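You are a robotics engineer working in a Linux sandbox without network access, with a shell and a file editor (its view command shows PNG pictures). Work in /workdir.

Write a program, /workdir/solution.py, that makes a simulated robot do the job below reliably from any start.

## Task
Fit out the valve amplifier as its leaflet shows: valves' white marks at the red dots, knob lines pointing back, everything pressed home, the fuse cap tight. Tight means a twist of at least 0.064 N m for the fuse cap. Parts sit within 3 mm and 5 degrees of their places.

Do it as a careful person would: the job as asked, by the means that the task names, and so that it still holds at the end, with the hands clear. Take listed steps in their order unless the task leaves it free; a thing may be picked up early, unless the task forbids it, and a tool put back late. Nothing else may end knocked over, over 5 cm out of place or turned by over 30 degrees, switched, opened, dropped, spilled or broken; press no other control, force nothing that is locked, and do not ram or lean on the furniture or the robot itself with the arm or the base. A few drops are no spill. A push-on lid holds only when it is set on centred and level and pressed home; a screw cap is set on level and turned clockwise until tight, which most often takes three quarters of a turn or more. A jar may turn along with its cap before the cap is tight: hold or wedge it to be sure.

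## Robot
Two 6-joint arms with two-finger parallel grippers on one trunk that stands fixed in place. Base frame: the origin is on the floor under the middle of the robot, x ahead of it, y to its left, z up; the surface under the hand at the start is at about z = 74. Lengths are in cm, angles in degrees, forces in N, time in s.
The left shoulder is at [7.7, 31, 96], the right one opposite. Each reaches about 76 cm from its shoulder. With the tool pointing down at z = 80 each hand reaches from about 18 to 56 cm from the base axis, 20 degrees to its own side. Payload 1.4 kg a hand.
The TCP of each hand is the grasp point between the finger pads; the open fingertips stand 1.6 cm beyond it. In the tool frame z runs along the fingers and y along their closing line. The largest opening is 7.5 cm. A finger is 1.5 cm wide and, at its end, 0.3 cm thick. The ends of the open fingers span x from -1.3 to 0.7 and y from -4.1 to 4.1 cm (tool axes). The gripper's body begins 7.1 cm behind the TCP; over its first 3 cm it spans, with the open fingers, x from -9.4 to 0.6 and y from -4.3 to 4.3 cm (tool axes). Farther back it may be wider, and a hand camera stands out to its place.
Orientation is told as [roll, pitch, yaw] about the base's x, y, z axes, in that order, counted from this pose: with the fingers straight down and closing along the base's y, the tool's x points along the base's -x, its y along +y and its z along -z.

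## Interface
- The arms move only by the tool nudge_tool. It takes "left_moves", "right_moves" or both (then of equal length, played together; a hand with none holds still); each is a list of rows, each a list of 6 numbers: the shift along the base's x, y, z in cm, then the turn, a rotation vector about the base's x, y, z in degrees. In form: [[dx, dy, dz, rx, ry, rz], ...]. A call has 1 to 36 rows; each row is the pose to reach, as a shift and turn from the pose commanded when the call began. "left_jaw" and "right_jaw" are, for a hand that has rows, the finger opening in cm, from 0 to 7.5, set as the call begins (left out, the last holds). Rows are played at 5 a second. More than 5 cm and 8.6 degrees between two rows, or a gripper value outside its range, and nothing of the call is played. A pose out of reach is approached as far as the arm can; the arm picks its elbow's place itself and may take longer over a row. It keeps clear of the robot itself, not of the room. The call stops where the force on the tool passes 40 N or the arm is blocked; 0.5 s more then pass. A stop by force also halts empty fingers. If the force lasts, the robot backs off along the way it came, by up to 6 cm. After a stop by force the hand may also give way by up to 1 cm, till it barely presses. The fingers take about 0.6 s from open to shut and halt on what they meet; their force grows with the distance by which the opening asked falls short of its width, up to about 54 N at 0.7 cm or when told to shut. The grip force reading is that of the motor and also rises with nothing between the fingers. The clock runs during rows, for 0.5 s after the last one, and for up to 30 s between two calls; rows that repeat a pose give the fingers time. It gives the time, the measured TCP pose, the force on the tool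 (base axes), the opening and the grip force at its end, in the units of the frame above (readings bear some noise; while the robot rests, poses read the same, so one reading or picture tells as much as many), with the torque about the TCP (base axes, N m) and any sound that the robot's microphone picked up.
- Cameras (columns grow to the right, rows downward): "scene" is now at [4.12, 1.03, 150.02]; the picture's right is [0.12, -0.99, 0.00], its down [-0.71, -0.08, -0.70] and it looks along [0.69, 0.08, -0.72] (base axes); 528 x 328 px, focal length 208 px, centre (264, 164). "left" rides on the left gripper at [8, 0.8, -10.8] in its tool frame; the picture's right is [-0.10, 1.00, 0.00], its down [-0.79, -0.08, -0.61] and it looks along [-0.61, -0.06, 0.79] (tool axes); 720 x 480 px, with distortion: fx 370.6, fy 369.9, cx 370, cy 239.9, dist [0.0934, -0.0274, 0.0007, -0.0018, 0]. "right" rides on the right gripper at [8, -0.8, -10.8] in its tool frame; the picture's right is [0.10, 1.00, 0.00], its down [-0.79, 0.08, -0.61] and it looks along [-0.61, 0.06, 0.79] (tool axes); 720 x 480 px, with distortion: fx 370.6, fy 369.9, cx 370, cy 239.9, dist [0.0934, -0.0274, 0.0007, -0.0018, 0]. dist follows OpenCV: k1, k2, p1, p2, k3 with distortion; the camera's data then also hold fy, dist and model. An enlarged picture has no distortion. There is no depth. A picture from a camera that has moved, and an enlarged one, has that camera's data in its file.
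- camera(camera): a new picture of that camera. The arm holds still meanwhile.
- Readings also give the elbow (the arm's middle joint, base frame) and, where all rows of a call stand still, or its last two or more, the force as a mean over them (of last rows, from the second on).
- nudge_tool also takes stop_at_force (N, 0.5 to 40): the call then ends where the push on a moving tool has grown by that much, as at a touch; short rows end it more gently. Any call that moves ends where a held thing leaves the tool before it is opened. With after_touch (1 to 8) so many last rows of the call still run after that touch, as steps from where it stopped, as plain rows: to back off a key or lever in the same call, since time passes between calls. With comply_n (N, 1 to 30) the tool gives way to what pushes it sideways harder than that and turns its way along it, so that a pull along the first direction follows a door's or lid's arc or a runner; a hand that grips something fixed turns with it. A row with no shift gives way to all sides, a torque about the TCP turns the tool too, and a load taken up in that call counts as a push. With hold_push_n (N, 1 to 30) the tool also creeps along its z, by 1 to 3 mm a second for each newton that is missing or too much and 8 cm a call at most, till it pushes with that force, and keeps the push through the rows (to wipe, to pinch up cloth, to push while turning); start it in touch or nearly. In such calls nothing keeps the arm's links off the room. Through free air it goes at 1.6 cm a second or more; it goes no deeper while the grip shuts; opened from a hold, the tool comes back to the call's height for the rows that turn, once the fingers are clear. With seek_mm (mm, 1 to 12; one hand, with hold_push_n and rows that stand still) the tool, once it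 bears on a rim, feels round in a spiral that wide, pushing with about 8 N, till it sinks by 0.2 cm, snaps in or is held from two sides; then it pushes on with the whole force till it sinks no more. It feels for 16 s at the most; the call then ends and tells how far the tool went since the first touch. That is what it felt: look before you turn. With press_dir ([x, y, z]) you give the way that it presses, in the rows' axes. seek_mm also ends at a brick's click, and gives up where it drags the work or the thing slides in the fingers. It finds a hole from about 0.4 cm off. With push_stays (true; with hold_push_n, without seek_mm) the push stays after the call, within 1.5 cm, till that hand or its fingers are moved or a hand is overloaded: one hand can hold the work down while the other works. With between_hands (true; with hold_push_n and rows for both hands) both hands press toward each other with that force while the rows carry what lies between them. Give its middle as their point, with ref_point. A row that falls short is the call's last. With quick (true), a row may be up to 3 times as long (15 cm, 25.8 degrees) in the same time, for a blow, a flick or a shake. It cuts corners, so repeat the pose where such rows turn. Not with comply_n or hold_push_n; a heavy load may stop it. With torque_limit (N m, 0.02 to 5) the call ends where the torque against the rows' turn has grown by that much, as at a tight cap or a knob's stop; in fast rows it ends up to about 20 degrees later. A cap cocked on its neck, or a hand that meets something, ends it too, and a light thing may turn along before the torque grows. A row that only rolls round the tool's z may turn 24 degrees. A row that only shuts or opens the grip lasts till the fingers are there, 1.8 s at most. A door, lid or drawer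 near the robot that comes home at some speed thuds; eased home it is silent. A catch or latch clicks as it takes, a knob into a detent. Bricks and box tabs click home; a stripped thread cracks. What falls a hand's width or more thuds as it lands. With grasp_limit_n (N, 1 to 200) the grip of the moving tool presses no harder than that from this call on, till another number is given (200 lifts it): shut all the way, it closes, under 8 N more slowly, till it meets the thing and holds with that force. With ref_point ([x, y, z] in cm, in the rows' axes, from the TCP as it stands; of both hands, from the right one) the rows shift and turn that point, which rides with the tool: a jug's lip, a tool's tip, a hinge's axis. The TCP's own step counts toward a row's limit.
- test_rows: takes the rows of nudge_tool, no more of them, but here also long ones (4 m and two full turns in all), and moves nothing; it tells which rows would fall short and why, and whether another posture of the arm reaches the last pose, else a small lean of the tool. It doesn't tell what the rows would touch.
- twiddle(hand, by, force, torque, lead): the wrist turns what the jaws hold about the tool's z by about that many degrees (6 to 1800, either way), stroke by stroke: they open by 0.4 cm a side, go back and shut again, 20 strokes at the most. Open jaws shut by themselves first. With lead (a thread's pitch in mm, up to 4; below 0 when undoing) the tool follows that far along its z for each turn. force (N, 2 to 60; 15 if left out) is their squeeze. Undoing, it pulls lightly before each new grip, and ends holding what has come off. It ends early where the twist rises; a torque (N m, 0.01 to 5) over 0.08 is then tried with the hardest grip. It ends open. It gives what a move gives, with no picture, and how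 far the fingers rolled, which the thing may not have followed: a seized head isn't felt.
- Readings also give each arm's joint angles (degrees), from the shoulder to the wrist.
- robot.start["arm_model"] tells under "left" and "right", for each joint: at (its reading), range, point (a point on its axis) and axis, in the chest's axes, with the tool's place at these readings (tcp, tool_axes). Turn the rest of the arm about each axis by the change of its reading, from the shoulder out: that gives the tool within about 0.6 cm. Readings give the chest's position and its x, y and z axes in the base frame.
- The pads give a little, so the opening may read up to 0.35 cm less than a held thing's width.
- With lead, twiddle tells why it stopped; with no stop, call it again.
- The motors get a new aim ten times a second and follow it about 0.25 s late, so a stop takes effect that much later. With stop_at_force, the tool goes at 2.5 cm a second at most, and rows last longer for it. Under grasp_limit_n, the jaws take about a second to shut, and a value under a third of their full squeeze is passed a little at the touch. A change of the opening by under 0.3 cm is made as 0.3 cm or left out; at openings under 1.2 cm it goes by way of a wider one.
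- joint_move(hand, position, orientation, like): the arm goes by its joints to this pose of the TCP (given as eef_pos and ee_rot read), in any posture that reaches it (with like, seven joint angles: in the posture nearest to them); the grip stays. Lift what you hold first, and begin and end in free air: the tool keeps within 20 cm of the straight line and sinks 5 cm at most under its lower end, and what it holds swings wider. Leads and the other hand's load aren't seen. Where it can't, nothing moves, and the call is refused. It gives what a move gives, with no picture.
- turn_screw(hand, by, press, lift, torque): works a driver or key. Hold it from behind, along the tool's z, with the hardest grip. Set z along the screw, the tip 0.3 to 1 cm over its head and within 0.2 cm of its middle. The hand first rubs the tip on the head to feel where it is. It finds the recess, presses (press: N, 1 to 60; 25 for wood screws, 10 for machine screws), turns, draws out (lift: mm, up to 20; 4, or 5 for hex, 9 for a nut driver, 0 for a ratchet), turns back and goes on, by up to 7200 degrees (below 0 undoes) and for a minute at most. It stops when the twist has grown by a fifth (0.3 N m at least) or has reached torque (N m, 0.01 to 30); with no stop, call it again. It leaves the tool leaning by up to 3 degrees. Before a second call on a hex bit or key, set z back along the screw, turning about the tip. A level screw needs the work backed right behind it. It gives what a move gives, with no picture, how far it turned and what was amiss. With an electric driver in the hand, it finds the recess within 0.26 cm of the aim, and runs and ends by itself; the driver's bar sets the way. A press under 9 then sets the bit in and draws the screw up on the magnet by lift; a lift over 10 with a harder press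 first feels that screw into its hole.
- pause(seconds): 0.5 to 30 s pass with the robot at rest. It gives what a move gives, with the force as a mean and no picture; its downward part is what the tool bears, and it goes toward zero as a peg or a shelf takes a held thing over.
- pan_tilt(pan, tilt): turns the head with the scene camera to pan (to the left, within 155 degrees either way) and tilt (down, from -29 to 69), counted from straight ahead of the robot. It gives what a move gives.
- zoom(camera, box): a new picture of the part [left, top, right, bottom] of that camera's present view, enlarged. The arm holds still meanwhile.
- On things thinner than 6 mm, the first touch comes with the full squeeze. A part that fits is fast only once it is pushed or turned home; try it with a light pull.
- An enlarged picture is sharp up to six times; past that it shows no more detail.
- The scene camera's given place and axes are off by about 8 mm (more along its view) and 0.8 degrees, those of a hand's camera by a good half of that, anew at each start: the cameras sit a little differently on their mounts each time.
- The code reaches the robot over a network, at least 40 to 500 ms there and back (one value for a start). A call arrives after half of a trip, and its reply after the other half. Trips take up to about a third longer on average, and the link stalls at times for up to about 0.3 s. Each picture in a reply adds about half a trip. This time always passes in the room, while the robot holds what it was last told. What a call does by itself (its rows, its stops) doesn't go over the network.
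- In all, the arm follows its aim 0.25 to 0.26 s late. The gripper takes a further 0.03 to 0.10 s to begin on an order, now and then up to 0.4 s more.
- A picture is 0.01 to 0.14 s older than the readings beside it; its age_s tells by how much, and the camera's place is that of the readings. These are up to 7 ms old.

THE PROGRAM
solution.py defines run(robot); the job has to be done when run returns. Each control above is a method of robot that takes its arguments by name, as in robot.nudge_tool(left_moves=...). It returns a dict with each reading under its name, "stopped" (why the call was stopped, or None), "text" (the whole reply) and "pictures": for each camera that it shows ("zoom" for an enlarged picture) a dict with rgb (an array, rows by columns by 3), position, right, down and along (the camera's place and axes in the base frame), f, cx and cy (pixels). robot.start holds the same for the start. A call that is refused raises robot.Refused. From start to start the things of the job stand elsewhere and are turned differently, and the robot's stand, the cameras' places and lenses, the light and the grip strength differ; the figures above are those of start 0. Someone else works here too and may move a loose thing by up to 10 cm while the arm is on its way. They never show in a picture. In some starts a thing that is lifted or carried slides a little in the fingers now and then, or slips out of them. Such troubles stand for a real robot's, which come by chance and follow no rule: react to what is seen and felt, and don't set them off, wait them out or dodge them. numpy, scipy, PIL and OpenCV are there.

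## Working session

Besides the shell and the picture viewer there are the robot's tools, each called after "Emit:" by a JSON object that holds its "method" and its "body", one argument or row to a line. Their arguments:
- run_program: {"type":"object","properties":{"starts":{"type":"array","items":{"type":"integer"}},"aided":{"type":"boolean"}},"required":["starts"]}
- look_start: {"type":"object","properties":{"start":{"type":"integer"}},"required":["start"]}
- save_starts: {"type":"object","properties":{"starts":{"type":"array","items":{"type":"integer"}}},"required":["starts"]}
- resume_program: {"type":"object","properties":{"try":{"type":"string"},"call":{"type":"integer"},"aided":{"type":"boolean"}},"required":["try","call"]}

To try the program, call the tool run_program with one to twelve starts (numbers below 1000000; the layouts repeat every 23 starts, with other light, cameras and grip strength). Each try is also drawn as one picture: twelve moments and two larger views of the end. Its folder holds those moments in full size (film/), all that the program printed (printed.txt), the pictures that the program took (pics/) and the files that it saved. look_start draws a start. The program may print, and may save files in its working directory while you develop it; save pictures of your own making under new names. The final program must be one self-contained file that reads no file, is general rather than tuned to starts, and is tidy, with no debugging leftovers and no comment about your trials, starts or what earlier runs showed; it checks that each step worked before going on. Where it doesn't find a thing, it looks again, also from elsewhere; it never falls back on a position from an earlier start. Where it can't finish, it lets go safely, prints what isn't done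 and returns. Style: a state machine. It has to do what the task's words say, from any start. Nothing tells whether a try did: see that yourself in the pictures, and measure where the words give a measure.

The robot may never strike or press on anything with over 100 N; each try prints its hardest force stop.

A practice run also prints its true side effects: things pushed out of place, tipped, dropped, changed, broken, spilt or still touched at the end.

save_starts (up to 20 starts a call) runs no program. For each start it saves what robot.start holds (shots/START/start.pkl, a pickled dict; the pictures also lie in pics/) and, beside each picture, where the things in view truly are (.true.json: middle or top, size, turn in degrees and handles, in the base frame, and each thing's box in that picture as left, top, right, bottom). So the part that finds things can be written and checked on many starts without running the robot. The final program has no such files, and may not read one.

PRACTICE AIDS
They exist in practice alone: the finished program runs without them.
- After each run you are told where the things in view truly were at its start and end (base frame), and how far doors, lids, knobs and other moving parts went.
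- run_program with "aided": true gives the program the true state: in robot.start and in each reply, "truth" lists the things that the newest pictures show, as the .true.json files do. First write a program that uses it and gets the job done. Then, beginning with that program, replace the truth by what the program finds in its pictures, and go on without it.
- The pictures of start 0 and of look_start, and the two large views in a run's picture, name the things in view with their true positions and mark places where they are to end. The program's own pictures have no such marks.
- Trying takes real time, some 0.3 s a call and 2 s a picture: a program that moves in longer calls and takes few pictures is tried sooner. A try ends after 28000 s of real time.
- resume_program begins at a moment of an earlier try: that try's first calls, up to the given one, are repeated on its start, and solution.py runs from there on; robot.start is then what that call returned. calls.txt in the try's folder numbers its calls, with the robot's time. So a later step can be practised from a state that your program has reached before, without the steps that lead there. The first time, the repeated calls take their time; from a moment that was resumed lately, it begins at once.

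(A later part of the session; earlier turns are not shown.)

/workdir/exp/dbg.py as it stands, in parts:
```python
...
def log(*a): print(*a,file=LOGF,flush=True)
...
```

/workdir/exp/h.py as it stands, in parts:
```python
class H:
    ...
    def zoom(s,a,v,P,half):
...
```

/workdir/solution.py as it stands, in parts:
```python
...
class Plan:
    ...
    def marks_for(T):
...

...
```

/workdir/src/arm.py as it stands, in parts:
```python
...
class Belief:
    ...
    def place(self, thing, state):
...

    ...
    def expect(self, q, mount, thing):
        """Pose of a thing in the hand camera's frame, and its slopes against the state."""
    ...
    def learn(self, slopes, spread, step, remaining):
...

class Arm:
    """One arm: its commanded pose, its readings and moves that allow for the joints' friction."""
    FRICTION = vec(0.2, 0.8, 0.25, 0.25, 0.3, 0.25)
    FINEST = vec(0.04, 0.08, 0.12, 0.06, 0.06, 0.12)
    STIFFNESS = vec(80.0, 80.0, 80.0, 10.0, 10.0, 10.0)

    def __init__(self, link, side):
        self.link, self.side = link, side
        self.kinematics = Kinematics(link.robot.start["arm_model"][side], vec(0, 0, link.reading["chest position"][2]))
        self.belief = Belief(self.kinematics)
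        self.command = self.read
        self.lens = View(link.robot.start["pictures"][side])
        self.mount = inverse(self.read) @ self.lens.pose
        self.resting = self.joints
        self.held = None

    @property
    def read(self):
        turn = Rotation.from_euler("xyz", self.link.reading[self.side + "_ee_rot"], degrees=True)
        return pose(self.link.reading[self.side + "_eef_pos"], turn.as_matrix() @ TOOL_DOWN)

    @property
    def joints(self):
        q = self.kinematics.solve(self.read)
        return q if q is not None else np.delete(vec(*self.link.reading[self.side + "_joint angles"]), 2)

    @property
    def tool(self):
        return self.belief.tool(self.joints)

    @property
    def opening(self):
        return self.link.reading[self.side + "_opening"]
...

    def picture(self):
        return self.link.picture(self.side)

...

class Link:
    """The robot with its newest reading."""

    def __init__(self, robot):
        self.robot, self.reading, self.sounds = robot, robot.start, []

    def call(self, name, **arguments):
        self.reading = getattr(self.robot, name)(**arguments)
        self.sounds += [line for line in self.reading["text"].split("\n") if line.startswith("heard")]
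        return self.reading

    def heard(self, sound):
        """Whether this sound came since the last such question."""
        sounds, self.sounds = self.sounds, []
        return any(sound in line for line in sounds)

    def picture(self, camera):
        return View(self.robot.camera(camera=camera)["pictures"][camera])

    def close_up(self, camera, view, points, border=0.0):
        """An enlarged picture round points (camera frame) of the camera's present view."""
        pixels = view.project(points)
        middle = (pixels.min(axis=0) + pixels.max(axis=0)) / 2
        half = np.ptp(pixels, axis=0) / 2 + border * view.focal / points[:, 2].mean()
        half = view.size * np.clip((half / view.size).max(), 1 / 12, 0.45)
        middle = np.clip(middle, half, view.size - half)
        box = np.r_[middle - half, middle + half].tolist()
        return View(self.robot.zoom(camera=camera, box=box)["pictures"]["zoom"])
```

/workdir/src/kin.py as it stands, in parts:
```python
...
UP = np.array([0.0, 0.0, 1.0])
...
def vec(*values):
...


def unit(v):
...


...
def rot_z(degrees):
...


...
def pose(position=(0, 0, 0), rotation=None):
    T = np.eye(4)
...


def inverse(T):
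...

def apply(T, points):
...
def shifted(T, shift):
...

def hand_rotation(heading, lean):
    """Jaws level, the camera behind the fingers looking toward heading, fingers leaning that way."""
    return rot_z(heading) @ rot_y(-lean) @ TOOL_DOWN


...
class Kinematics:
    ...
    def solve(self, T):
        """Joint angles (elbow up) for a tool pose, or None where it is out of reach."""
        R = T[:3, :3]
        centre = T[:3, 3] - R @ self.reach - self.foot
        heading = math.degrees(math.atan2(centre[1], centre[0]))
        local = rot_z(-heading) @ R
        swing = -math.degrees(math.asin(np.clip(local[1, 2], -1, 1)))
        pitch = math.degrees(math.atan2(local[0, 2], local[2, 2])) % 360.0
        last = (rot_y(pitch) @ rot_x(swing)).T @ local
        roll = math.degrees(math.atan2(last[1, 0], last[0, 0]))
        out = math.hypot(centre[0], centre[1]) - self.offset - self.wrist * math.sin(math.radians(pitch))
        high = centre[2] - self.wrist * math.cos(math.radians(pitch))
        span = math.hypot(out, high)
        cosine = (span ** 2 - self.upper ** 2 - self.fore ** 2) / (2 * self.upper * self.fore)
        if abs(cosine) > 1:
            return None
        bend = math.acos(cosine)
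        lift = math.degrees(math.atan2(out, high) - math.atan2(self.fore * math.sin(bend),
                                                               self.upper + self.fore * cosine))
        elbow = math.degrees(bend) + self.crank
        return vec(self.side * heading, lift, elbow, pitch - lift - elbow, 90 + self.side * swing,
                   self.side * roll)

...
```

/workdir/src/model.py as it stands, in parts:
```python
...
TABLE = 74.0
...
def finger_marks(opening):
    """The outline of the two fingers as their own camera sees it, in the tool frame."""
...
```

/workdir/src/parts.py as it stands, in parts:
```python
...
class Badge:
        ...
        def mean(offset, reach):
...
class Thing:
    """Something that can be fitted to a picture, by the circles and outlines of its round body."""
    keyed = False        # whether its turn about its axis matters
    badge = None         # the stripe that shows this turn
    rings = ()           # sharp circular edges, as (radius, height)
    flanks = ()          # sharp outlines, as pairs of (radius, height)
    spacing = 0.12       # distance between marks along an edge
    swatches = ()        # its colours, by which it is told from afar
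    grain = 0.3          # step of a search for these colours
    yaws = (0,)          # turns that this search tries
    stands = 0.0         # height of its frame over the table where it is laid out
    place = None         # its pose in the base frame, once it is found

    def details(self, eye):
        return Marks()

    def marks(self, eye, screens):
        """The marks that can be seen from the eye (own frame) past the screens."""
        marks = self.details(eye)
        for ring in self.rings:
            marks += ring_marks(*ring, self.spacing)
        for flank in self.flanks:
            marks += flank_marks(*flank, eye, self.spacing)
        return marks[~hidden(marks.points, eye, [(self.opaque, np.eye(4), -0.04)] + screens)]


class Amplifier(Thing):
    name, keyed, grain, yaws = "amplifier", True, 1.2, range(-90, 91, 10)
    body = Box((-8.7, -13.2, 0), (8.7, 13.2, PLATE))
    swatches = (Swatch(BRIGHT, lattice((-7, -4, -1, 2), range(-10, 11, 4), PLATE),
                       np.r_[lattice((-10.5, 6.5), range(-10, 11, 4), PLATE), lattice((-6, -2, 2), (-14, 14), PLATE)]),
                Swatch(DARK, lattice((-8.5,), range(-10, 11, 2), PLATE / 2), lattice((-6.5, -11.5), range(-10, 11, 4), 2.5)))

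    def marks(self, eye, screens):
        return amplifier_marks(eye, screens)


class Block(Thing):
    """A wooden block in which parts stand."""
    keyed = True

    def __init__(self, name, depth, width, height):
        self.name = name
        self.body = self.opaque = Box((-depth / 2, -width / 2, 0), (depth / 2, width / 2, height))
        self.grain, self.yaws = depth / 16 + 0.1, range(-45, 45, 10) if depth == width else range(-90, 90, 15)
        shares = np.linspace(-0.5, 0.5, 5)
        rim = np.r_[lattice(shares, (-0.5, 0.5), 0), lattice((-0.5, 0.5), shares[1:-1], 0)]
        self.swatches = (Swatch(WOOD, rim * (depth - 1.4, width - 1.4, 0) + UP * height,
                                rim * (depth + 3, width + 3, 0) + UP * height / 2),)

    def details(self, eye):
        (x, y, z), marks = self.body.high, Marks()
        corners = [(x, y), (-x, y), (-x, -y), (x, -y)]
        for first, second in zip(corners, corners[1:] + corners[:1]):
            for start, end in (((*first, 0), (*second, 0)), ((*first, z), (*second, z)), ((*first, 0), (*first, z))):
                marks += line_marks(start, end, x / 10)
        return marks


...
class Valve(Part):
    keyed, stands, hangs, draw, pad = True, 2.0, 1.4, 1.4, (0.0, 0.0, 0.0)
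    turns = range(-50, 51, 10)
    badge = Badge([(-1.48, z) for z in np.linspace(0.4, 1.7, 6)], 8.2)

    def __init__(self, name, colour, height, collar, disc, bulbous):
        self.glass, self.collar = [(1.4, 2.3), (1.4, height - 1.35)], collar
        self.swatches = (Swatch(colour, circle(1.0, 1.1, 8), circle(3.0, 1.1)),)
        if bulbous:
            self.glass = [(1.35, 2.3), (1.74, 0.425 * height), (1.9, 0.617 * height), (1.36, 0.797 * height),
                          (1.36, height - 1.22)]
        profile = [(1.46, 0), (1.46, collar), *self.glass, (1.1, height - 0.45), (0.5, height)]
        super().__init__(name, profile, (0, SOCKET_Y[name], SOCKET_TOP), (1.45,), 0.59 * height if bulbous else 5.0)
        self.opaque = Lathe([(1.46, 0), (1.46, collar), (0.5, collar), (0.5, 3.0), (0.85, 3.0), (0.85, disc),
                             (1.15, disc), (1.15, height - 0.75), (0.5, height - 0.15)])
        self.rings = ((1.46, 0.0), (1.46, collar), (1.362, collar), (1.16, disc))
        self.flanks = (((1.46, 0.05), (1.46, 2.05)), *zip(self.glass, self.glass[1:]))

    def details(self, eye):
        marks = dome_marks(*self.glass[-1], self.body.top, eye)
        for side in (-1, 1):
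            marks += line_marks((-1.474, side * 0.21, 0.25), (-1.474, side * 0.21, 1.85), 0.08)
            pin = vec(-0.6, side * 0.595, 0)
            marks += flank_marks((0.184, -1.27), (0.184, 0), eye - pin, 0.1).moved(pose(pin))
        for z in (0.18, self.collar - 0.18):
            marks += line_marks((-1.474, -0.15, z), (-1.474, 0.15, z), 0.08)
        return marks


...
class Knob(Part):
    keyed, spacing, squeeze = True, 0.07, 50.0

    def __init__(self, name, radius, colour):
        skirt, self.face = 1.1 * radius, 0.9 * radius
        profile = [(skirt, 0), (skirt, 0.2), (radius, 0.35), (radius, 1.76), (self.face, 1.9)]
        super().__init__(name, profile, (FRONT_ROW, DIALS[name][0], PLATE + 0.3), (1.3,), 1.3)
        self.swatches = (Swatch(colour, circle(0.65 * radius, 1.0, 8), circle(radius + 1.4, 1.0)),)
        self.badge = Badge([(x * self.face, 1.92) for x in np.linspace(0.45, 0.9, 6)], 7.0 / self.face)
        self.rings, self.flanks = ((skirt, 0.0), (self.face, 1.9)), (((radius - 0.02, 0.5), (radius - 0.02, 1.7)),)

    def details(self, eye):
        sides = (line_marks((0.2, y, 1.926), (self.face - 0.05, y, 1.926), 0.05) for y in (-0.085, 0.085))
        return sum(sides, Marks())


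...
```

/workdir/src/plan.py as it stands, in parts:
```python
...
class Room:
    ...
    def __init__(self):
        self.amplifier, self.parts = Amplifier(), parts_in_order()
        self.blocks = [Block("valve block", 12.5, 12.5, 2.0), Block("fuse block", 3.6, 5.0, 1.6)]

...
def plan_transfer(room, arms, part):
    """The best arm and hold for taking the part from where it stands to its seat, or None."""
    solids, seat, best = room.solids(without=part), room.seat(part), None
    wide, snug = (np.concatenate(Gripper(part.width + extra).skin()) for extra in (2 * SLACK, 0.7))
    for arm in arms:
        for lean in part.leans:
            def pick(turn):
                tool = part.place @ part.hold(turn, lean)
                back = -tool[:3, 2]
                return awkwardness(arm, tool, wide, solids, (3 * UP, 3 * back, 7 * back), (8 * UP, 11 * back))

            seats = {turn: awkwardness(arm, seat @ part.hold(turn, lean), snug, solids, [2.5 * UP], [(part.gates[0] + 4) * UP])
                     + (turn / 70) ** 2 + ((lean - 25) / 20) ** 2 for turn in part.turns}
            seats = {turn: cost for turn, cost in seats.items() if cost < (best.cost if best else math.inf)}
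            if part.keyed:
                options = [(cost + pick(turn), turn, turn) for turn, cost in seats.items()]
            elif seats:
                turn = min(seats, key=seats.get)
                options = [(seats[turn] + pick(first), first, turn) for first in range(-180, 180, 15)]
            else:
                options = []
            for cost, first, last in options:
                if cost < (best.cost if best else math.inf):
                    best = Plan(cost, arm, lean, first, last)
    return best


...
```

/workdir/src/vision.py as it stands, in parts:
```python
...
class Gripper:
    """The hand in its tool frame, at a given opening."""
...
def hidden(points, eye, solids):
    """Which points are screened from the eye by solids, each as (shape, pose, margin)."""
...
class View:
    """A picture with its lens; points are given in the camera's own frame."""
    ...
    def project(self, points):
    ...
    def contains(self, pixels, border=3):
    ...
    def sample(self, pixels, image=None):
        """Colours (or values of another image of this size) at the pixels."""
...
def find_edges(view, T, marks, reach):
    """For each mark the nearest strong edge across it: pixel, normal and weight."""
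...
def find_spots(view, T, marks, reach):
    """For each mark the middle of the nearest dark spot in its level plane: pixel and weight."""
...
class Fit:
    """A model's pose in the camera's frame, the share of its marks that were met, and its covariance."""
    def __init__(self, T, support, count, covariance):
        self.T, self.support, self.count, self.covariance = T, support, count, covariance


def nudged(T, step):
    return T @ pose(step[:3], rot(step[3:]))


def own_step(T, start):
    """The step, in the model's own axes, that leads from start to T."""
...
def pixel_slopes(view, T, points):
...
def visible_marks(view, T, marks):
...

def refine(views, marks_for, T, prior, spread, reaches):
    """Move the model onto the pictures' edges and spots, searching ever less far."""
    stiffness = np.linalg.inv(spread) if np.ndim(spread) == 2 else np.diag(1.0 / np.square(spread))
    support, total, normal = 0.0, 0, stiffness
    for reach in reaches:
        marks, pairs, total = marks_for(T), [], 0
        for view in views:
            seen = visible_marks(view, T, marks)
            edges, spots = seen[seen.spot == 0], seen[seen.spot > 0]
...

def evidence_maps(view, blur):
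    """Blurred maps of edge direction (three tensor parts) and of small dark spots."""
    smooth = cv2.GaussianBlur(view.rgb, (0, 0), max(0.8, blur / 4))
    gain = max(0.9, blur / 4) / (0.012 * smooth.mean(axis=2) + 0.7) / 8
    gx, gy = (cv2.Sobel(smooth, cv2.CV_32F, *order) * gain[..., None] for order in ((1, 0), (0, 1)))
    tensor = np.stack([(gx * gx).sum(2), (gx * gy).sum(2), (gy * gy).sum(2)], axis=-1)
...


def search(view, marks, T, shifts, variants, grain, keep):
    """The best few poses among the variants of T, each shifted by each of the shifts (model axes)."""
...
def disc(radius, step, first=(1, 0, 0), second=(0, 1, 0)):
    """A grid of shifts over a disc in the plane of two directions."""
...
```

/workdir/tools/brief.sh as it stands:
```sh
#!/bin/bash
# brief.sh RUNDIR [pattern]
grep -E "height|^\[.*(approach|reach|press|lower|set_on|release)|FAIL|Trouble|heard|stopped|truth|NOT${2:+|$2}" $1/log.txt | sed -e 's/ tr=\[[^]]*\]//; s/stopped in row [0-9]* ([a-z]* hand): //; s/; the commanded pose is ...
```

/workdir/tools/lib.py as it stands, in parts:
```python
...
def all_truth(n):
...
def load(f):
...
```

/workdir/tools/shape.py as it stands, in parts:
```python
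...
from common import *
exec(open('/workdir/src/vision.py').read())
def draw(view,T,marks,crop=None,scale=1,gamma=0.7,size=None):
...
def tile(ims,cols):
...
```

```bash
cd /workdir && python3 - <<'E'
p='src/vision.py'; s=open(p).read()
a=s.index('def refine('); b=s.index('def evidence_maps')
s=s[:a]+'''def refine(view, marks_for, T, prior, spread, reaches):
    """Move the model onto the picture's edges and spots, searching ever less far."""
    stiffness = np.linalg.inv(spread)
    support, total, normal = 0.0, 0, stiffness
    for reach in reaches:
        marks, pairs = visible_marks(view, T, marks_for(T)), []
        edges, spots = marks[marks.spot == 0], marks[marks.spot > 0]
        total = len(edges) + 4 * len(spots)
        if total < 8:
            return Fit(T, 0.0, total, spread)
        if len(edges):
            pairs.append((edges.points, *find_edges(view, T, edges, reach), 1.0))
        if len(spots):
            found, weight = find_spots(view, T, spots, reach)
            pairs += [(spots.points, found, np.tile(normal, (len(spots), 1)), weight, 2.0) for normal in np.eye(2)]
        for _ in range(3):
            normal, pull, support = stiffness.copy(), -stiffness @ own_step(T, prior), 0.0
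            for points, found, across, weight, worth in pairs:
                pixels, slopes = pixel_slopes(view, T, points)
                miss = ((found - pixels) * across).sum(axis=1)
                J = np.einsum("nk,nkp->np", across, slopes)
                noise = np.maximum(0.35 * reach * view.focal[0] / apply(T, points)[:, 2], 0.6)
                agree = weight / (1 + (miss / noise) ** 2) ** 2
                w = worth * agree / noise ** 2 / 2
                normal += J.T @ (J * w[:, None])
                pull += J.T @ (w * miss)
                support += worth * (np.minimum(2 * weight, 1) * (np.abs(miss) < 1.5 * noise)).sum()
            T = nudged(T, np.linalg.solve(normal, pull))
    return Fit(T, support / total, total, np.linalg.inv(normal))


'''.replace("np.tile(normal, (len(spots), 1)), weight, 2.0) for normal in","np.tile(axis, (len(spots), 1)), weight, 2.0) for axis in")+s[b:]
s=s.replace('''        self.T, self.support, self.count, self.covariance = T, support, count, covariance
''','''        self.T, self.support, self.count, self.covariance = T, support, count, covariance
        self.merit = support * math.sqrt(count)
''')
s=s.replace('''def nudged(T, step):''','''def variances(*sigmas):
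    return np.diag(np.square(sigmas))


def nudged(T, step):''')
open(p,'w').write(s)

p='src/kin.py'; s=open(p).read()
s=s.replace('''def hand_rotation(''','''def bearing(direction):
    return math.degrees(math.atan2(direction[1], direction[0]))


def hand_rotation(''')
s=s.replace("heading = math.degrees(math.atan2(centre[1], centre[0]))","heading = bearing(centre)")
open(p,'w').write(s)

p='src/arm.py'; s=open(p).read()
a=s.index('    def picture(self):\n        return self.link.picture(self.side)'); b=s.index('class Link:')
s=s[:a].rstrip()+'\n\n\n'+s[b:]
a=s.index('    def picture(self, camera):')
s=s[:a].rstrip()+'\n'
s=s.replace('''class Arm:
    """One arm''','''class Viewer:
    """One of the cameras; camera is where it is believed to be."""

    def __init__(self, link, name):
        self.link, self.name = link, name
        self.lens = View(link.robot.start["pictures"][name])

    def hand(self, margin):
        """What rides in front of the lens, as screens in the camera's frame."""
        return []

    def picture(self):
        return View(self.link.robot.camera(camera=self.name)["pictures"][self.name])

    def close_up(self, points, border):
        """An enlarged picture round points of the base frame."""
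        points, size = apply(inverse(self.camera), points), self.lens.size
        pixels = self.lens.project(points)
        half = np.ptp(pixels, axis=0) / 2 + border * self.lens.focal / max(points[:, 2].mean(), 1.0)
        half = size * np.clip((half / size).max(), 1 / 12, 0.48)
        middle = np.clip((pixels.min(axis=0) + pixels.max(axis=0)) / 2, half, size - half)
        box = np.r_[middle - half, middle + half].tolist()
        return View(self.link.robot.zoom(camera=self.name, box=box)["pictures"]["zoom"])


class Head(Viewer):
    def __init__(self, link):
        super().__init__(link, "scene")
        self.error = np.eye(4)

    @property
    def camera(self):
        return self.lens.pose @ self.error

    def face(self, point):
        way = point - self.camera[:3, 3]
        self.link.call("pan_tilt", pan=bearing(way), tilt=min(math.degrees(math.asin(-unit(way)[2])), 68.0))
        self.lens = self.picture()


class Arm(Viewer):
    """One arm''')
s=s.replace('''        self.link, self.side = link, side
''','''        super().__init__(link, side)
        self.side = side
''').replace('''        self.lens = View(link.robot.start["pictures"][side])
''','')
s=s.replace('''    @property
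    def opening(self):''','''    @property
    def camera(self):
        return self.tool @ self.mount

    def hand(self, margin):
        return [(Gripper(self.opening), inverse(self.mount), margin)]

    @property
    def opening(self):''')
open(p,'w').write(s)
E
cat > src/see.py <<'E'
# ------------------------------------------------------ measuring from near by

GOOD = 0.5    # share of its marks that a model has to meet


def calibrate_mount(arm, view):
    """Find where the hand camera truly sits from the open fingers in its picture."""
    T, marks = inverse(arm.mount), finger_marks(arm.opening)
    depths = [shifted(T, (0, 0, d)) for d in np.arange(-1.6, 1.7, 0.2)]
    starts = search(view, marks, T, disc(1.6, 0.08, arm.mount[:3, 0], arm.mount[:3, 1]), depths, 0.08, 3)
    spread = variances(1, 1, 1, 0.4, 0.4, 0.4)
    best = max((refine(view, lambda _: marks, start, start, spread, (0.2, 0.12, 0.08, 0.05, 0.05)) for start in starts),
               key=lambda fit: fit.support)
    if best.support > 0.75:
        arm.mount = inverse(best.T)
    return best.support > 0.75


def moved_screens(T, screens):
    return [(shape, T @ at, margin) for shape, at, margin in screens]


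class Subject:
    """A thing in a camera's view, with all that may hide it. Its poses are given in the camera's frame."""

    def __init__(self, thing, expected, viewer, room):
        self.thing, self.expected = thing, expected
        self.fixed = moved_screens(inverse(viewer.camera @ expected), room.screens(thing))
        self.hand = viewer.hand(0.07 if thing in room.parts else 0.15)

    def screens(self, T):
        return self.fixed + moved_screens(inverse(T), self.hand)

    def marks(self, T):
        return self.thing.marks(inverse(T)[:3, 3], self.screens(T))

    def fit(self, view, spread):
        """Fit from the expected pose; where that is poor, search as far round it as it is in doubt."""
        expected, doubt = self.expected, math.sqrt(np.linalg.eigvalsh(spread[:3, :3])[-1])
        fits = [refine(view, self.marks, expected, expected, spread, (0.3, 0.2, 0.12, 0.07, 0.05))]
        if fits[0].support < 0.75:
            grain = float(np.clip(doubt / 3, 0.06, 0.2))
            heights = math.sqrt(spread[2, 2]) * (np.linspace(-1.5, 1.5, 5) if doubt > 0.4 else vec(-1.5, 0, 1.5))
            turns = math.sqrt(spread[5, 5]) * np.linspace(-2, 2, 7) if self.thing.angular else (0,)
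            variants = [expected @ pose((0, 0, z), rot_z(turn)) for turn in turns for z in heights]
            reaches = [reach for reach in (0.5, 0.4, 0.3, 0.2, 0.12, 0.07, 0.05) if reach <= 2.5 * grain + 0.06]
            for start in search(view, self.marks(expected), expected, disc(min(3 * doubt + 0.4, 3.5), grain), variants, grain, 3):
                fits.append(refine(view, self.marks, start, expected, spread, reaches))
        return max(fits, key=lambda fit: fit.merit)

    def turn(self, view, fit):
        """By how many degrees the thing's stripe lies from where the fit has it, or None."""
        if self.thing.badge is None or fit.support < GOOD:
            return None
        return self.thing.badge.turn(view, fit.T, [(self.thing.opaque, np.eye(4), -0.04)] + self.screens(fit.T))


def in_sight(viewer, thing, room):
    """The share of a standing thing's marks that the camera should see from where it is."""
    T = inverse(viewer.camera) @ thing.place
    marks = visible_marks(viewer.lens, T, Subject(thing, T, viewer, room).marks(T))
    return len(marks) / len(thing.marks(inverse(T)[:3, 3], []))


def sight(arm, view, thing, room):
    """Find a standing thing in the hand camera's picture; correct the belief about hand and thing by it."""
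    for first in (True, False):
        expected, slopes = arm.belief.expect(arm.joints, arm.mount, thing)
        spread = slopes @ arm.belief.covariance @ slopes.T
        if thing is room.amplifier:
            spread += variances(0.02, 0.02, 0.02, 0.05, 0.05, 0.05)
        else:
            ray = np.r_[0.008 * inverse(expected)[:3, 3], 0, 0, 0]
            spread += variances(0.03, 0.03, 0.03, 1.5, 1.5, 1.0) + np.outer(ray, ray)
        subject = Subject(thing, expected, arm, room)
        fit = subject.fit(view, spread)
        turn = subject.turn(view, fit)
        thing.turn_seen |= turn is not None
        if not first or abs(turn or 0) < 3:
            break
        thing.place = thing.place @ pose(rotation=rot_z(turn + own_step(fit.T, expected)[5]))
    if fit.support > GOOD:
        arm.belief.learn(slopes, spread, own_step(fit.T, expected), fit.covariance)
    return fit


def spread_in_hand(held, pivot, sigmas):
    """Covariance, in a held part's axes, of shifts and of turns about a pivot given in the tool's axes."""
    R, slopes = held[:3, :3], np.eye(6)
    slopes[:3, 3:] = np.radians(np.cross(np.eye(3), held[:3, 3] - pivot)).T
    slopes = np.vstack([R.T @ slopes[:3], R.T @ slopes[3:]]) * sigmas
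    return slopes @ slopes.T


def sight_bent(arm, view, room, force):
    """Find the amplifier while a push bends the arm, which teaches nothing about the arm at rest."""
    expected = inverse(arm.camera) @ room.amplifier.place
    spread = spread_in_hand(arm.mount @ expected, np.zeros(3), (1 + force / 5) * vec(0.12, 0.12, 0.12, 0.4, 0.4, 0.4))
    return Subject(room.amplifier, expected, arm, room).fit(view, spread)


def sight_held(arm, view, part, room):
    """Find how the part sits between the fingers."""
    for first in (True, False):
        expected = inverse(arm.mount) @ arm.held
        spread = spread_in_hand(arm.held, vec(*part.pad), vec(0.25, 0.08, 0.25, 1.5, 2.5, 1.5))
        subject = Subject(part, expected, arm, room)
        fit = subject.fit(view, spread)
        turn = subject.turn(view, fit)
        if not first or abs(turn or 0) < 3:
            break
        arm.held = arm.held @ pose(rotation=rot_z(turn + own_step(fit.T, expected)[5]))
    if fit.support > GOOD:
        arm.held = arm.mount @ refine(view, subject.marks, fit.T, expected, spread, (0.04, 0.025, 0.025)).T
    return fit
E
cat > src/find.py <<'E'
# ------------------------------------------------------ finding things from afar

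def ramp(values, low, high):
    return np.clip((values - low) / (high - low), 0, 1)


class Outlook:
    """A camera's present view, in which things are looked for by their colours and then, enlarged, by their edges."""

    def __init__(self, viewer, view, room):
        self.viewer, self.view, self.room, self.camera = viewer, view, room, viewer.camera
        self.eye, self.back = self.camera[:3, 3], inverse(self.camera)
        table = self.eye * (1, 1, 0) + UP * TABLE + disc(100, 2.0)
        table = table[self.sees(table) & (table[:, 0] > 0)]
        grey = np.median(view.sample(self.pixels(table)) if len(table) > 20 else view.rgb.reshape(-1, 3), axis=0)
        shade = np.log((cv2.GaussianBlur(view.rgb, (0, 0), 0.8) + 6) / (grey + 6))
        red, blue, light = shade[..., 0] - shade[..., 1], shade[..., 2] - shade[..., 1], shade.max(axis=2)
        warm = ramp(red - blue, 0.25, 0.45) * ramp(-blue - 0.3 * red, -0.05, 0.1)
        yellow = ramp(-blue - 1.5 * red, 0.0, 0.15)
        self.colours = [ramp(red + 0.8 * blue, 0.25, 0.5) * ramp(red, 0.3, 0.5), warm * yellow, warm * (1 - yellow),
                        ramp(blue - red, 0.25, 0.5), ramp(-light, 0.35, 0.65), ramp(light, 0.15, 0.35)]

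    def pixels(self, points):
        return self.view.project(apply(self.back, points))

    def shows(self, points):
        return self.view.contains(self.pixels(points)) & (apply(self.back, points)[..., 2] > 5)

    def sees(self, points, without=None):
        """Which points are in the picture with nothing known in front of them."""
        seen = self.shows(points)
        screens = self.room.screens(without) + moved_screens(self.camera, self.viewer.hand(0.15))
        seen[seen] = ~hidden(points[seen], self.eye, screens)
        return seen

    def likeness(self, thing, points, yaw=0.0):
        """How well the picture has the thing's colours if it stands at each of the points."""
        return np.mean([self.view.sample(self.pixels(points[:, None] + swatch.points @ rot_z(yaw).T),
                                         self.colours[swatch.colour]) @ swatch.weights for swatch in thing.swatches], axis=0)

    def guesses(self, thing, around, radius):
        """The best few poses within the radius of a pose at which the picture has the thing's colours."""
        points = around[:3, 3] * (1, 1, 0) + UP * (TABLE + thing.stands) + disc(radius, thing.grain)
        tell = thing.swatches[0].points[0, 2] * UP
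        points, yaws = points[self.shows(points + tell)], bearing(around[:3, 0]) + np.array(thing.yaws)
        if not len(points):
            return []
        scores = np.array([self.likeness(thing, points, yaw) for yaw in yaws])
        yaws, score = yaws[scores.argmax(axis=0)], scores.max(axis=0)
        good, found = np.flatnonzero(score > 0.3), []
        good = good[self.sees(points[good] + tell, without=thing)]
        while len(good) and len(found) < 4:
            best = good[score[good].argmax()]
            found.append(pose(points[best], rot_z(yaws[best])))
            good = good[np.linalg.norm(points[good] - points[best], axis=1) > 6 * thing.grain]
        return found

    def close_up(self, thing, place):
        low, high = thing.body.low, thing.body.high
        return self.viewer.close_up(apply(place, list(itertools.product(*zip(low, high)))), 3.0)

    def measure(self, thing, guess, view, doubt):
        """Fit the thing near the guess: the fit, and the thing's upright pose at the guess's height."""
        subject = Subject(thing, self.back @ guess, self.viewer, self.room)
        fit = subject.fit(view, variances(doubt, doubt, 0.3 * doubt, 0.7, 0.7, 6.0))
        fit.turn, found = subject.turn(view, fit), self.camera @ fit.T
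        ray = found[:3, 3] - self.eye
        fit.place = pose(self.eye + ray * (guess[2, 3] - self.eye[2]) / ray[2], rot_z(bearing(found[:3, 0]) + (fit.turn or 0)))
        return fit

    def find(self, thing, around, radius):
        """Look for a thing on the table; the fit where it is found, else None."""
        best = None
        for guess in self.guesses(thing, around, radius):
            fit = self.measure(thing, guess, self.close_up(thing, guess), 1.3 * thing.grain)
            fit.likeness = self.likeness(thing, fit.place[None, :3, 3], bearing(fit.place[:3, 0]))[0]
            if fit.support > GOOD and fit.likeness > 0.3 and (best is None or fit.merit > best.merit):
                best = fit
                if fit.support > 0.7:
                    break
        return best

    def fill(self, block, parts):
        """Tell which of the parts stands in which hole of the block; their fits, in order."""
        holes = [block.place @ pose((x, y, parts[0].stands)) for x, y in block.holes]
        view = self.viewer.close_up(np.array([hole[:3, 3] + UP * z for hole in holes for z in (0, parts[0].body.top)]), 3.0)
        fits = [[self.measure(part, hole, view, 0.15) for hole in holes] for part in parts]
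        scores = [[fit.support + sum(self.likeness(part, fit.place[None, :3, 3])) if part.swatches else 0.0
                   for fit in row] - 0.001 * np.array(block.holes)[:, 0] * (len(parts) - k) for k, (part, row) in enumerate(zip(parts, fits))]
        return [fits[row][column] for row, column in zip(*optimize.linear_sum_assignment(scores, maximize=True))]
E
python3 - <<'E'
p='/workdir/src/kin.py'; s=open(p).read(); s="import itertools\n"+s; open(p,'w').write(s)
p='/workdir/src/parts.py'; s=open(p).read()
s=s.replace('''    keyed = False        # whether its turn about its axis matters
    badge = None         # the stripe that shows this turn
''','''    angular = False      # whether its outline changes as it turns
    badge = None         # the stripe that shows the turn of a round thing, where that matters
    turn_seen = False    # whether this stripe has been seen
''')
s=s.replace('name, keyed, grain, yaws = "amplifier"','name, angular, grain, yaws = "amplifier"')
s=s.replace('''    keyed = True

    def __init__(self, name, depth, width, height):
        self.name = name
''','''    angular = True

    def __init__(self, name, depth, width, height, holes):
        self.name, self.holes = name, holes
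''')
s=s.replace('keyed, stands, hangs, draw, pad = True, 2.0','stands, hangs, draw, pad = 2.0').replace('keyed, spacing, squeeze = True, 0.07','spacing, squeeze = 0.07')
open(p,'w').write(s)
p='/workdir/src/plan.py'; s=open(p).read()
s=s.replace('''[Block("valve block", 12.5, 12.5, 2.0), Block("fuse block", 3.6, 5.0, 1.6)]''','''[Block("valve block", 12.5, 12.5, 2.0, list(itertools.product((-3.6, 3.6), repeat=2))),
                       Block("fuse block", 3.6, 5.0, 1.6, [(0.0, 0.0)])]''').replace("if part.keyed:","if part.badge:")
open(p,'w').write(s)
E
grep -n "keyed" src/*.py; python3 - <<'E'
exec(open('/workdir/tools/lib.py').read())
for n in (0,1,2,3,4,5,10):
    T=all_truth(n) or [t for f in glob.glob('shots/%d/pics/*.true.json'%n) for t in json.load(open(f))]
    b=[t for t in T if t['name']=='valve block']
    if not b: continue
    B=pose((*b[0]['centre'][:2],74),rot_z(b[0]['yaw']+90))
    print(n,b[0],[(t['name'][:5],np.round(apply(inverse(B),t['centre']),2).tolist(),t['yaw']-b[0]['yaw']) for t in T if t['name'].endswith(' valve')])
    print([t for t in T if 'fuse' in t['name']])
E
```

```text
0 {'name': 'valve block', 'centre': [47.8, -21.1, 75.0], 'size': [12.5, 12.5, 2.0], 'yaw': -82.0, 'tilt': 0, 'foot_top_z': [74.0, 76.0]} [('small', [-3.63, -3.53, 5.0], 45.0), ('black', [-3.63, 3.64, 5.9], 30.0), ('black', [3.53, -3.63, 5.9], -40.0), ('red r', [3.54, 3.64, 5.6], -20.0)]
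[{'name': 'fuse cap', 'centre': [41.5, 24.3, 75.1], 'size': [2.0, 2.0, 2.2], 'yaw': -111.0, 'tilt': 0, 'foot_top_z': [74.0, 76.2], 'box': [174, 184, 203, 211]}, {'name': 'fuse block', 'centre': [54.7, 24.8, 74.8], 'size': [5.0, 3.6, 1.6], 'yaw': -90.0, 'tilt': 0, 'foot_top_z': [74.0, 75.6]}]
2 {'name': 'valve block', 'centre': [49.1, -21.8, 75.0], 'size': [12.5, 12.5, 2.0], 'yaw': -76.0, 'tilt': 0, 'foot_top_z': [74.0, 76.0]} [('small', [-3.59, -3.64, 5.0], 45.0), ('black', [-3.54, 3.56, 5.9], 30.0), ('black', [3.64, -3.59, 5.9], -40.0), ('red r', [3.68, 3.62, 5.6], -20.0)]
[{'name': 'fuse cap', 'centre': [37.4, 20.3, 75.1], 'size': [2.0, 2.0, 2.2], 'yaw': -62.0, 'tilt': 0, 'foot_top_z': [74.0, 76.2], 'box': [131, 188, 163, 214]}, {'name': 'fuse block', 'centre': [56.9, 21.5, 74.8], 'size': [5.0, 3.6, 1.6], 'yaw': -117.0, 'tilt': 0, 'foot_top_z': [74.0, 75.6]}]
3 {'name': 'valve block', 'centre': [49.5, -21.6, 75.0], 'size': [12.5, 12.5, 2.0], 'yaw': -98.0, 'tilt': 0, 'foot_top_z': [74.0, 76.0]} [('small', [-3.63, -3.64, 5.0], 45.0), ('black', [-3.64, 3.63, 5.9], 30.0), ('black', [3.63, -3.53, 5.9], -40.0), ('red r', [3.53, 3.63, 5.6], -20.0)]
[{'name': 'fuse cap', 'centre': [55.1, 27.5, 75.1], 'size': [2.0, 2.0, 2.2], 'yaw': -61.0, 'tilt': 0, 'foot_top_z': [74.0, 76.2], 'box': [283, 279, 295, 300]}, {'name': 'fuse block', 'centre': [54.0, 21.7, 74.8], 'size': [5.0, 3.6, 1.6], 'yaw': -86.0, 'tilt': 0, 'foot_top_z': [74.0, 75.6]}]
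5 {'name': 'valve block', 'centre': [51.2, -22.7, 75.0], 'size': [12.5, 12.5, 2.0], 'yaw': -94.0, 'tilt': 0, 'foot_top_z': [74.0, 76.0]} [('small', [-3.66, -3.56, 5.0], 45.0), ('black', [-3.66, 3.65, 5.9], 30.0), ('black', [3.56, -3.56, 5.9], -40.0), ('red r', [3.55, 3.66, 5.6], -20.0)]
[{'name': 'fuse block', 'centre': [53.6, 21.3, 74.8], 'size': [5.0, 3.6, 1.6], 'yaw': -94.0, 'tilt': 0, 'foot_top_z': [74.0, 75.6], 'box': [183, 280, 195, 290]}]
10 {'name': 'valve block', 'centre': [62.0, 27.0, 75.0], 'size': [12.5, 12.5, 2.0], 'yaw': -56.0, 'tilt': 0, 'foot_top_z': [74.0, 76.0], 'box': [294, 288, 413, 367]} [('small', [-3.54, -3.64, 5.0], 45.0), ('black', [-3.59, 3.63, 5.9], 30.0), ('black', [3.64, -3.54, 5.9], -40.0), ('red r', [3.63, 3.59, 5.6], -20.0)]
[{'name': 'fuse block', 'centre': [28.0, 55.9, 74.8], 'size': [5.0, 3.6, 1.6], 'yaw': -26.0, 'tilt': 0, 'foot_top_z': [74.0, 75.6], 'box': [582, 14, 675, 98]}, {'name': 'glass fuse', 'centre': [28.0, 55.9, 76.0], 'size': [0.6, 0.6, 3.2], 'yaw': -26.0, 'tilt': 0, 'foot_top_z': [74.4, 77.6], 'box': [625, 55, 649, 72]}]
```

```bash
cd /workdir && for s in 1 2 11 13; do echo == $s; tools/brief.sh runs/027_start$s | grep -vE "approach|truth" | cut -c1-130 | head -48; done
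```

```text
== 1
[8] reach rectifier t=13 ('right', 35, 20, 20, 1.0)
  #34 height 1.59 read 1.53 at 3.0 N T(54.6, -6.6, 86.0)/0/3
  #44 height 1.39 read 1.23 at 3.0 N T(53.8, -6.9, 85.7)/0/0
  #61 height 1.57 read 1.48 at 3.0 N T(54.0, -6.8, 85.9)/0/0
  #81 height 1.29 read 1.18 at 3.0 N T(53.8, -6.9, 85.6)/0/0
    raise Trouble("the part does not go in")
<run_path>.Trouble: the part does not go in
FAIL rectifier
== 2
[8] reach rectifier t=14 ('right', 30, 20, 20, 0.8)
  #36 height 1.60 read 1.46 at 3.0 N T(53.9, -6.8, 86.0)/0/1
  #46 height 1.60 read 1.49 at 3.0 N T(54.6, -6.5, 86.0)/0/2
  #56 height 1.60 read 1.45 at 3.0 N T(54.7, -6.5, 86.0)/0/2
  #68 height 1.30 read 1.11 at 3.0 N T(53.8, -6.9, 85.6)/0/0
    raise Trouble("the part does not go in")
<run_path>.Trouble: the part does not go in
FAIL rectifier
== 11
NOT SEEN output L
NOT SEEN driver
[8] reach rectifier t=11 ('right', 20, 0, 0, 0.7)
  #28 height 0.79 read 0.75 at 3.0 N T(33.3, -42.9, 85.2)/-45/1
[28] press rectifier t=34 
   #30 nudge8 t=38 off=[-0.52 -0.18 -0.12 -0.23  0.9  -0.16] Fz=21 Mz=-0.01 o=3.68/37.0 T(33.1, -42.9, 84.6)/-45/1  heard: snap
[34] release rectifier t=41 
[41] reach output R t=51 ('right', 10, 30, 30, 2.3)
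    raise Trouble("the part is not where it was")
<run_path>.Trouble: the part is not where it was
FAIL output R
[52] reach output R t=66 ('right', 10, 30, 30, 2.3)
  #76 height 1.53 read 1.44 at 3.0 N T(37.7, -39.0, 86.3)/-44/1
  #84 height 1.13 read 1.07 at 3.0 N T(37.5, -38.9, 85.8)/-45/2
[84] press output R t=105 
   #86 nudge6 t=109 off=[-0.2  -0.19 -0.13 -0.32  0.57 -0.5 ] Fz=21 Mz=-0.05 o=3.63/36.2 T(37.3, -38.8, 84.9)/-45/0  heard: snap
[90] release output R t=111 
[97] reach shield t=121 ('right', 35, 30, 20, 1.1)
  #120 height 8.69 read 8.60 at 3.0 N T(45.8, -30.5, 92.6)/-56/2
  #133 height 0.44 read 0.47 at 3.0 N T(45.7, -30.4, 84.5)/-55/2
[133] press shield t=152 
   #135 nudge12 t=156 off=[-0.79 -0.48 -0.56 -0.91  1.66  0.21] Fz=19 Mz=0.07 o=3.89/36.8 T(45.7, -30.4, 84.0)/-55/0  heard: snap
[139] release shield t=160 
[146] reach fuse t=170 ('right', 25, -15, 0, 2.2)
  #169 height 1.63 read 1.62 at 3.0 N T(29.4, -38.5, 82.5)/-30/2
[169] lower fuse t=198 
  #171 height 0.76 read 0.79 at 2.0 N T(29.4, -38.5, 81.7)/-29/1
[173] release fuse t=202 
[180] reach fuse cap t=212 ('right', 35, 60, -10, 1.7)
  #202 height 0.29 read 0.22 at 3.0 N T(29.4, -38.5, 81.9)/245/1
[202] set_on fuse cap t=238 
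  #204 height 0.29 read 0.21 at 3.0 N T(29.4, -38.5, 81.9)/245/1
[468] release fuse cap t=573 
[475] reach small knob t=583 ('right', 30, 30, 30, 1.8)
  #495 height 0.81 read 0.79 at 3.0 N T(39.7, -28.1, 81.3)/-45/2
[495] press small knob t=607 
   #497 nudge10 t=611 off=[-0.53 -0.49 -0.53 -1.06  1.27  0.39] Fz=18 Mz=0.03 o=2.0/52.9 T(39.7, -28.1, 80.4)/-45/0  heard: snap
[501] release small knob t=614 
[508] reach large knob t=623 ('right', 30, 0, 0, 1.3)
  #530 height 0.75 read 0.71 at 3.0 N T(35.4, -32.5, 81.2)/-45/2
[530] press large knob t=646 
   #532 nudge8 t=649 off=[-0.63 -0.27 -0.4  -0.54  1.26  0.29] Fz=18 Mz=0.0 o=2.76/52.9 T(35.4, -32.5, 80.4)/-45/0  heard: snap
[536] release large knob t=652 
== 13
NOT SEEN shield
NOT SEEN fuse cap
NOT SEEN large knob
[8] reach rectifier t=11 ('left', 30, -20, -20, 0.7)
  #39 height 1.08 read 0.96 at 3.0 N T(42.9, 33.2, 85.5)/45/0
[39] press rectifier t=48 
   #41 nudge10 t=52 off=[-0.67  0.48 -0.42  1.28  1.44 -0.23] Fz=20 Mz=0.05 o=3.61/31.6 T(42.9, 33.2, 84.6)/45/0  heard: snap
[45] release rectifier t=55 
[52] reach output R t=66 ('left', 25, -20, -20, 1.2)
  #77 height 1.13 read 1.04 at 3.0 N T(39.0, 37.3, 85.8)/45/2
[77] press output R t=99 
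   #79 nudge9 t=103 off=[-0.53  0.38 -0.23  0.59  1.23 -0.32] Fz=21 Mz=0.01 o=3.67/32.1 T(38.9, 37.3, 84.9)/45/1  heard: snap
[83] release output R t=106 
[90] reach output L t=116 ('left', 35, -10, -10, 1.5)
  #111 height 0.73 read 0.69 at 3.0 N T(34.8, 41.4, 85.5)/45/1
[111] press output L t=148 
   #118 nudge13 t=160 off=[-1.14  0.36 -0.68  0.59  2.67 -0.42] Fz=24 Mz=-0.06 o=3.64/31.7 T(34.7, 41.3, 84.9)/45/0  heard: snap
[122] release output L t=164 
[129] reach driver t=175 ('left', 30, -50, -50, 2.0)
  #147 height 1.51 read 1.44 at 3.0 N T(31.5, 46.3, 85.3)/28/1
  #160 height 1.49 read 1.48 at 3.0 N T(30.9, 45.9, 85.3)/28/3
  #168 height 1.49 read 1.51 at 3.0 N T(30.8, 45.9, 85.3)/28/3
  #177 height 1.45 read 1.43 at 3.0 N T(30.9, 45.9, 85.3)/28/3
    raise Trouble("the part does not go in")
<run_path>.Trouble: the part does not go in
FAIL driver
```

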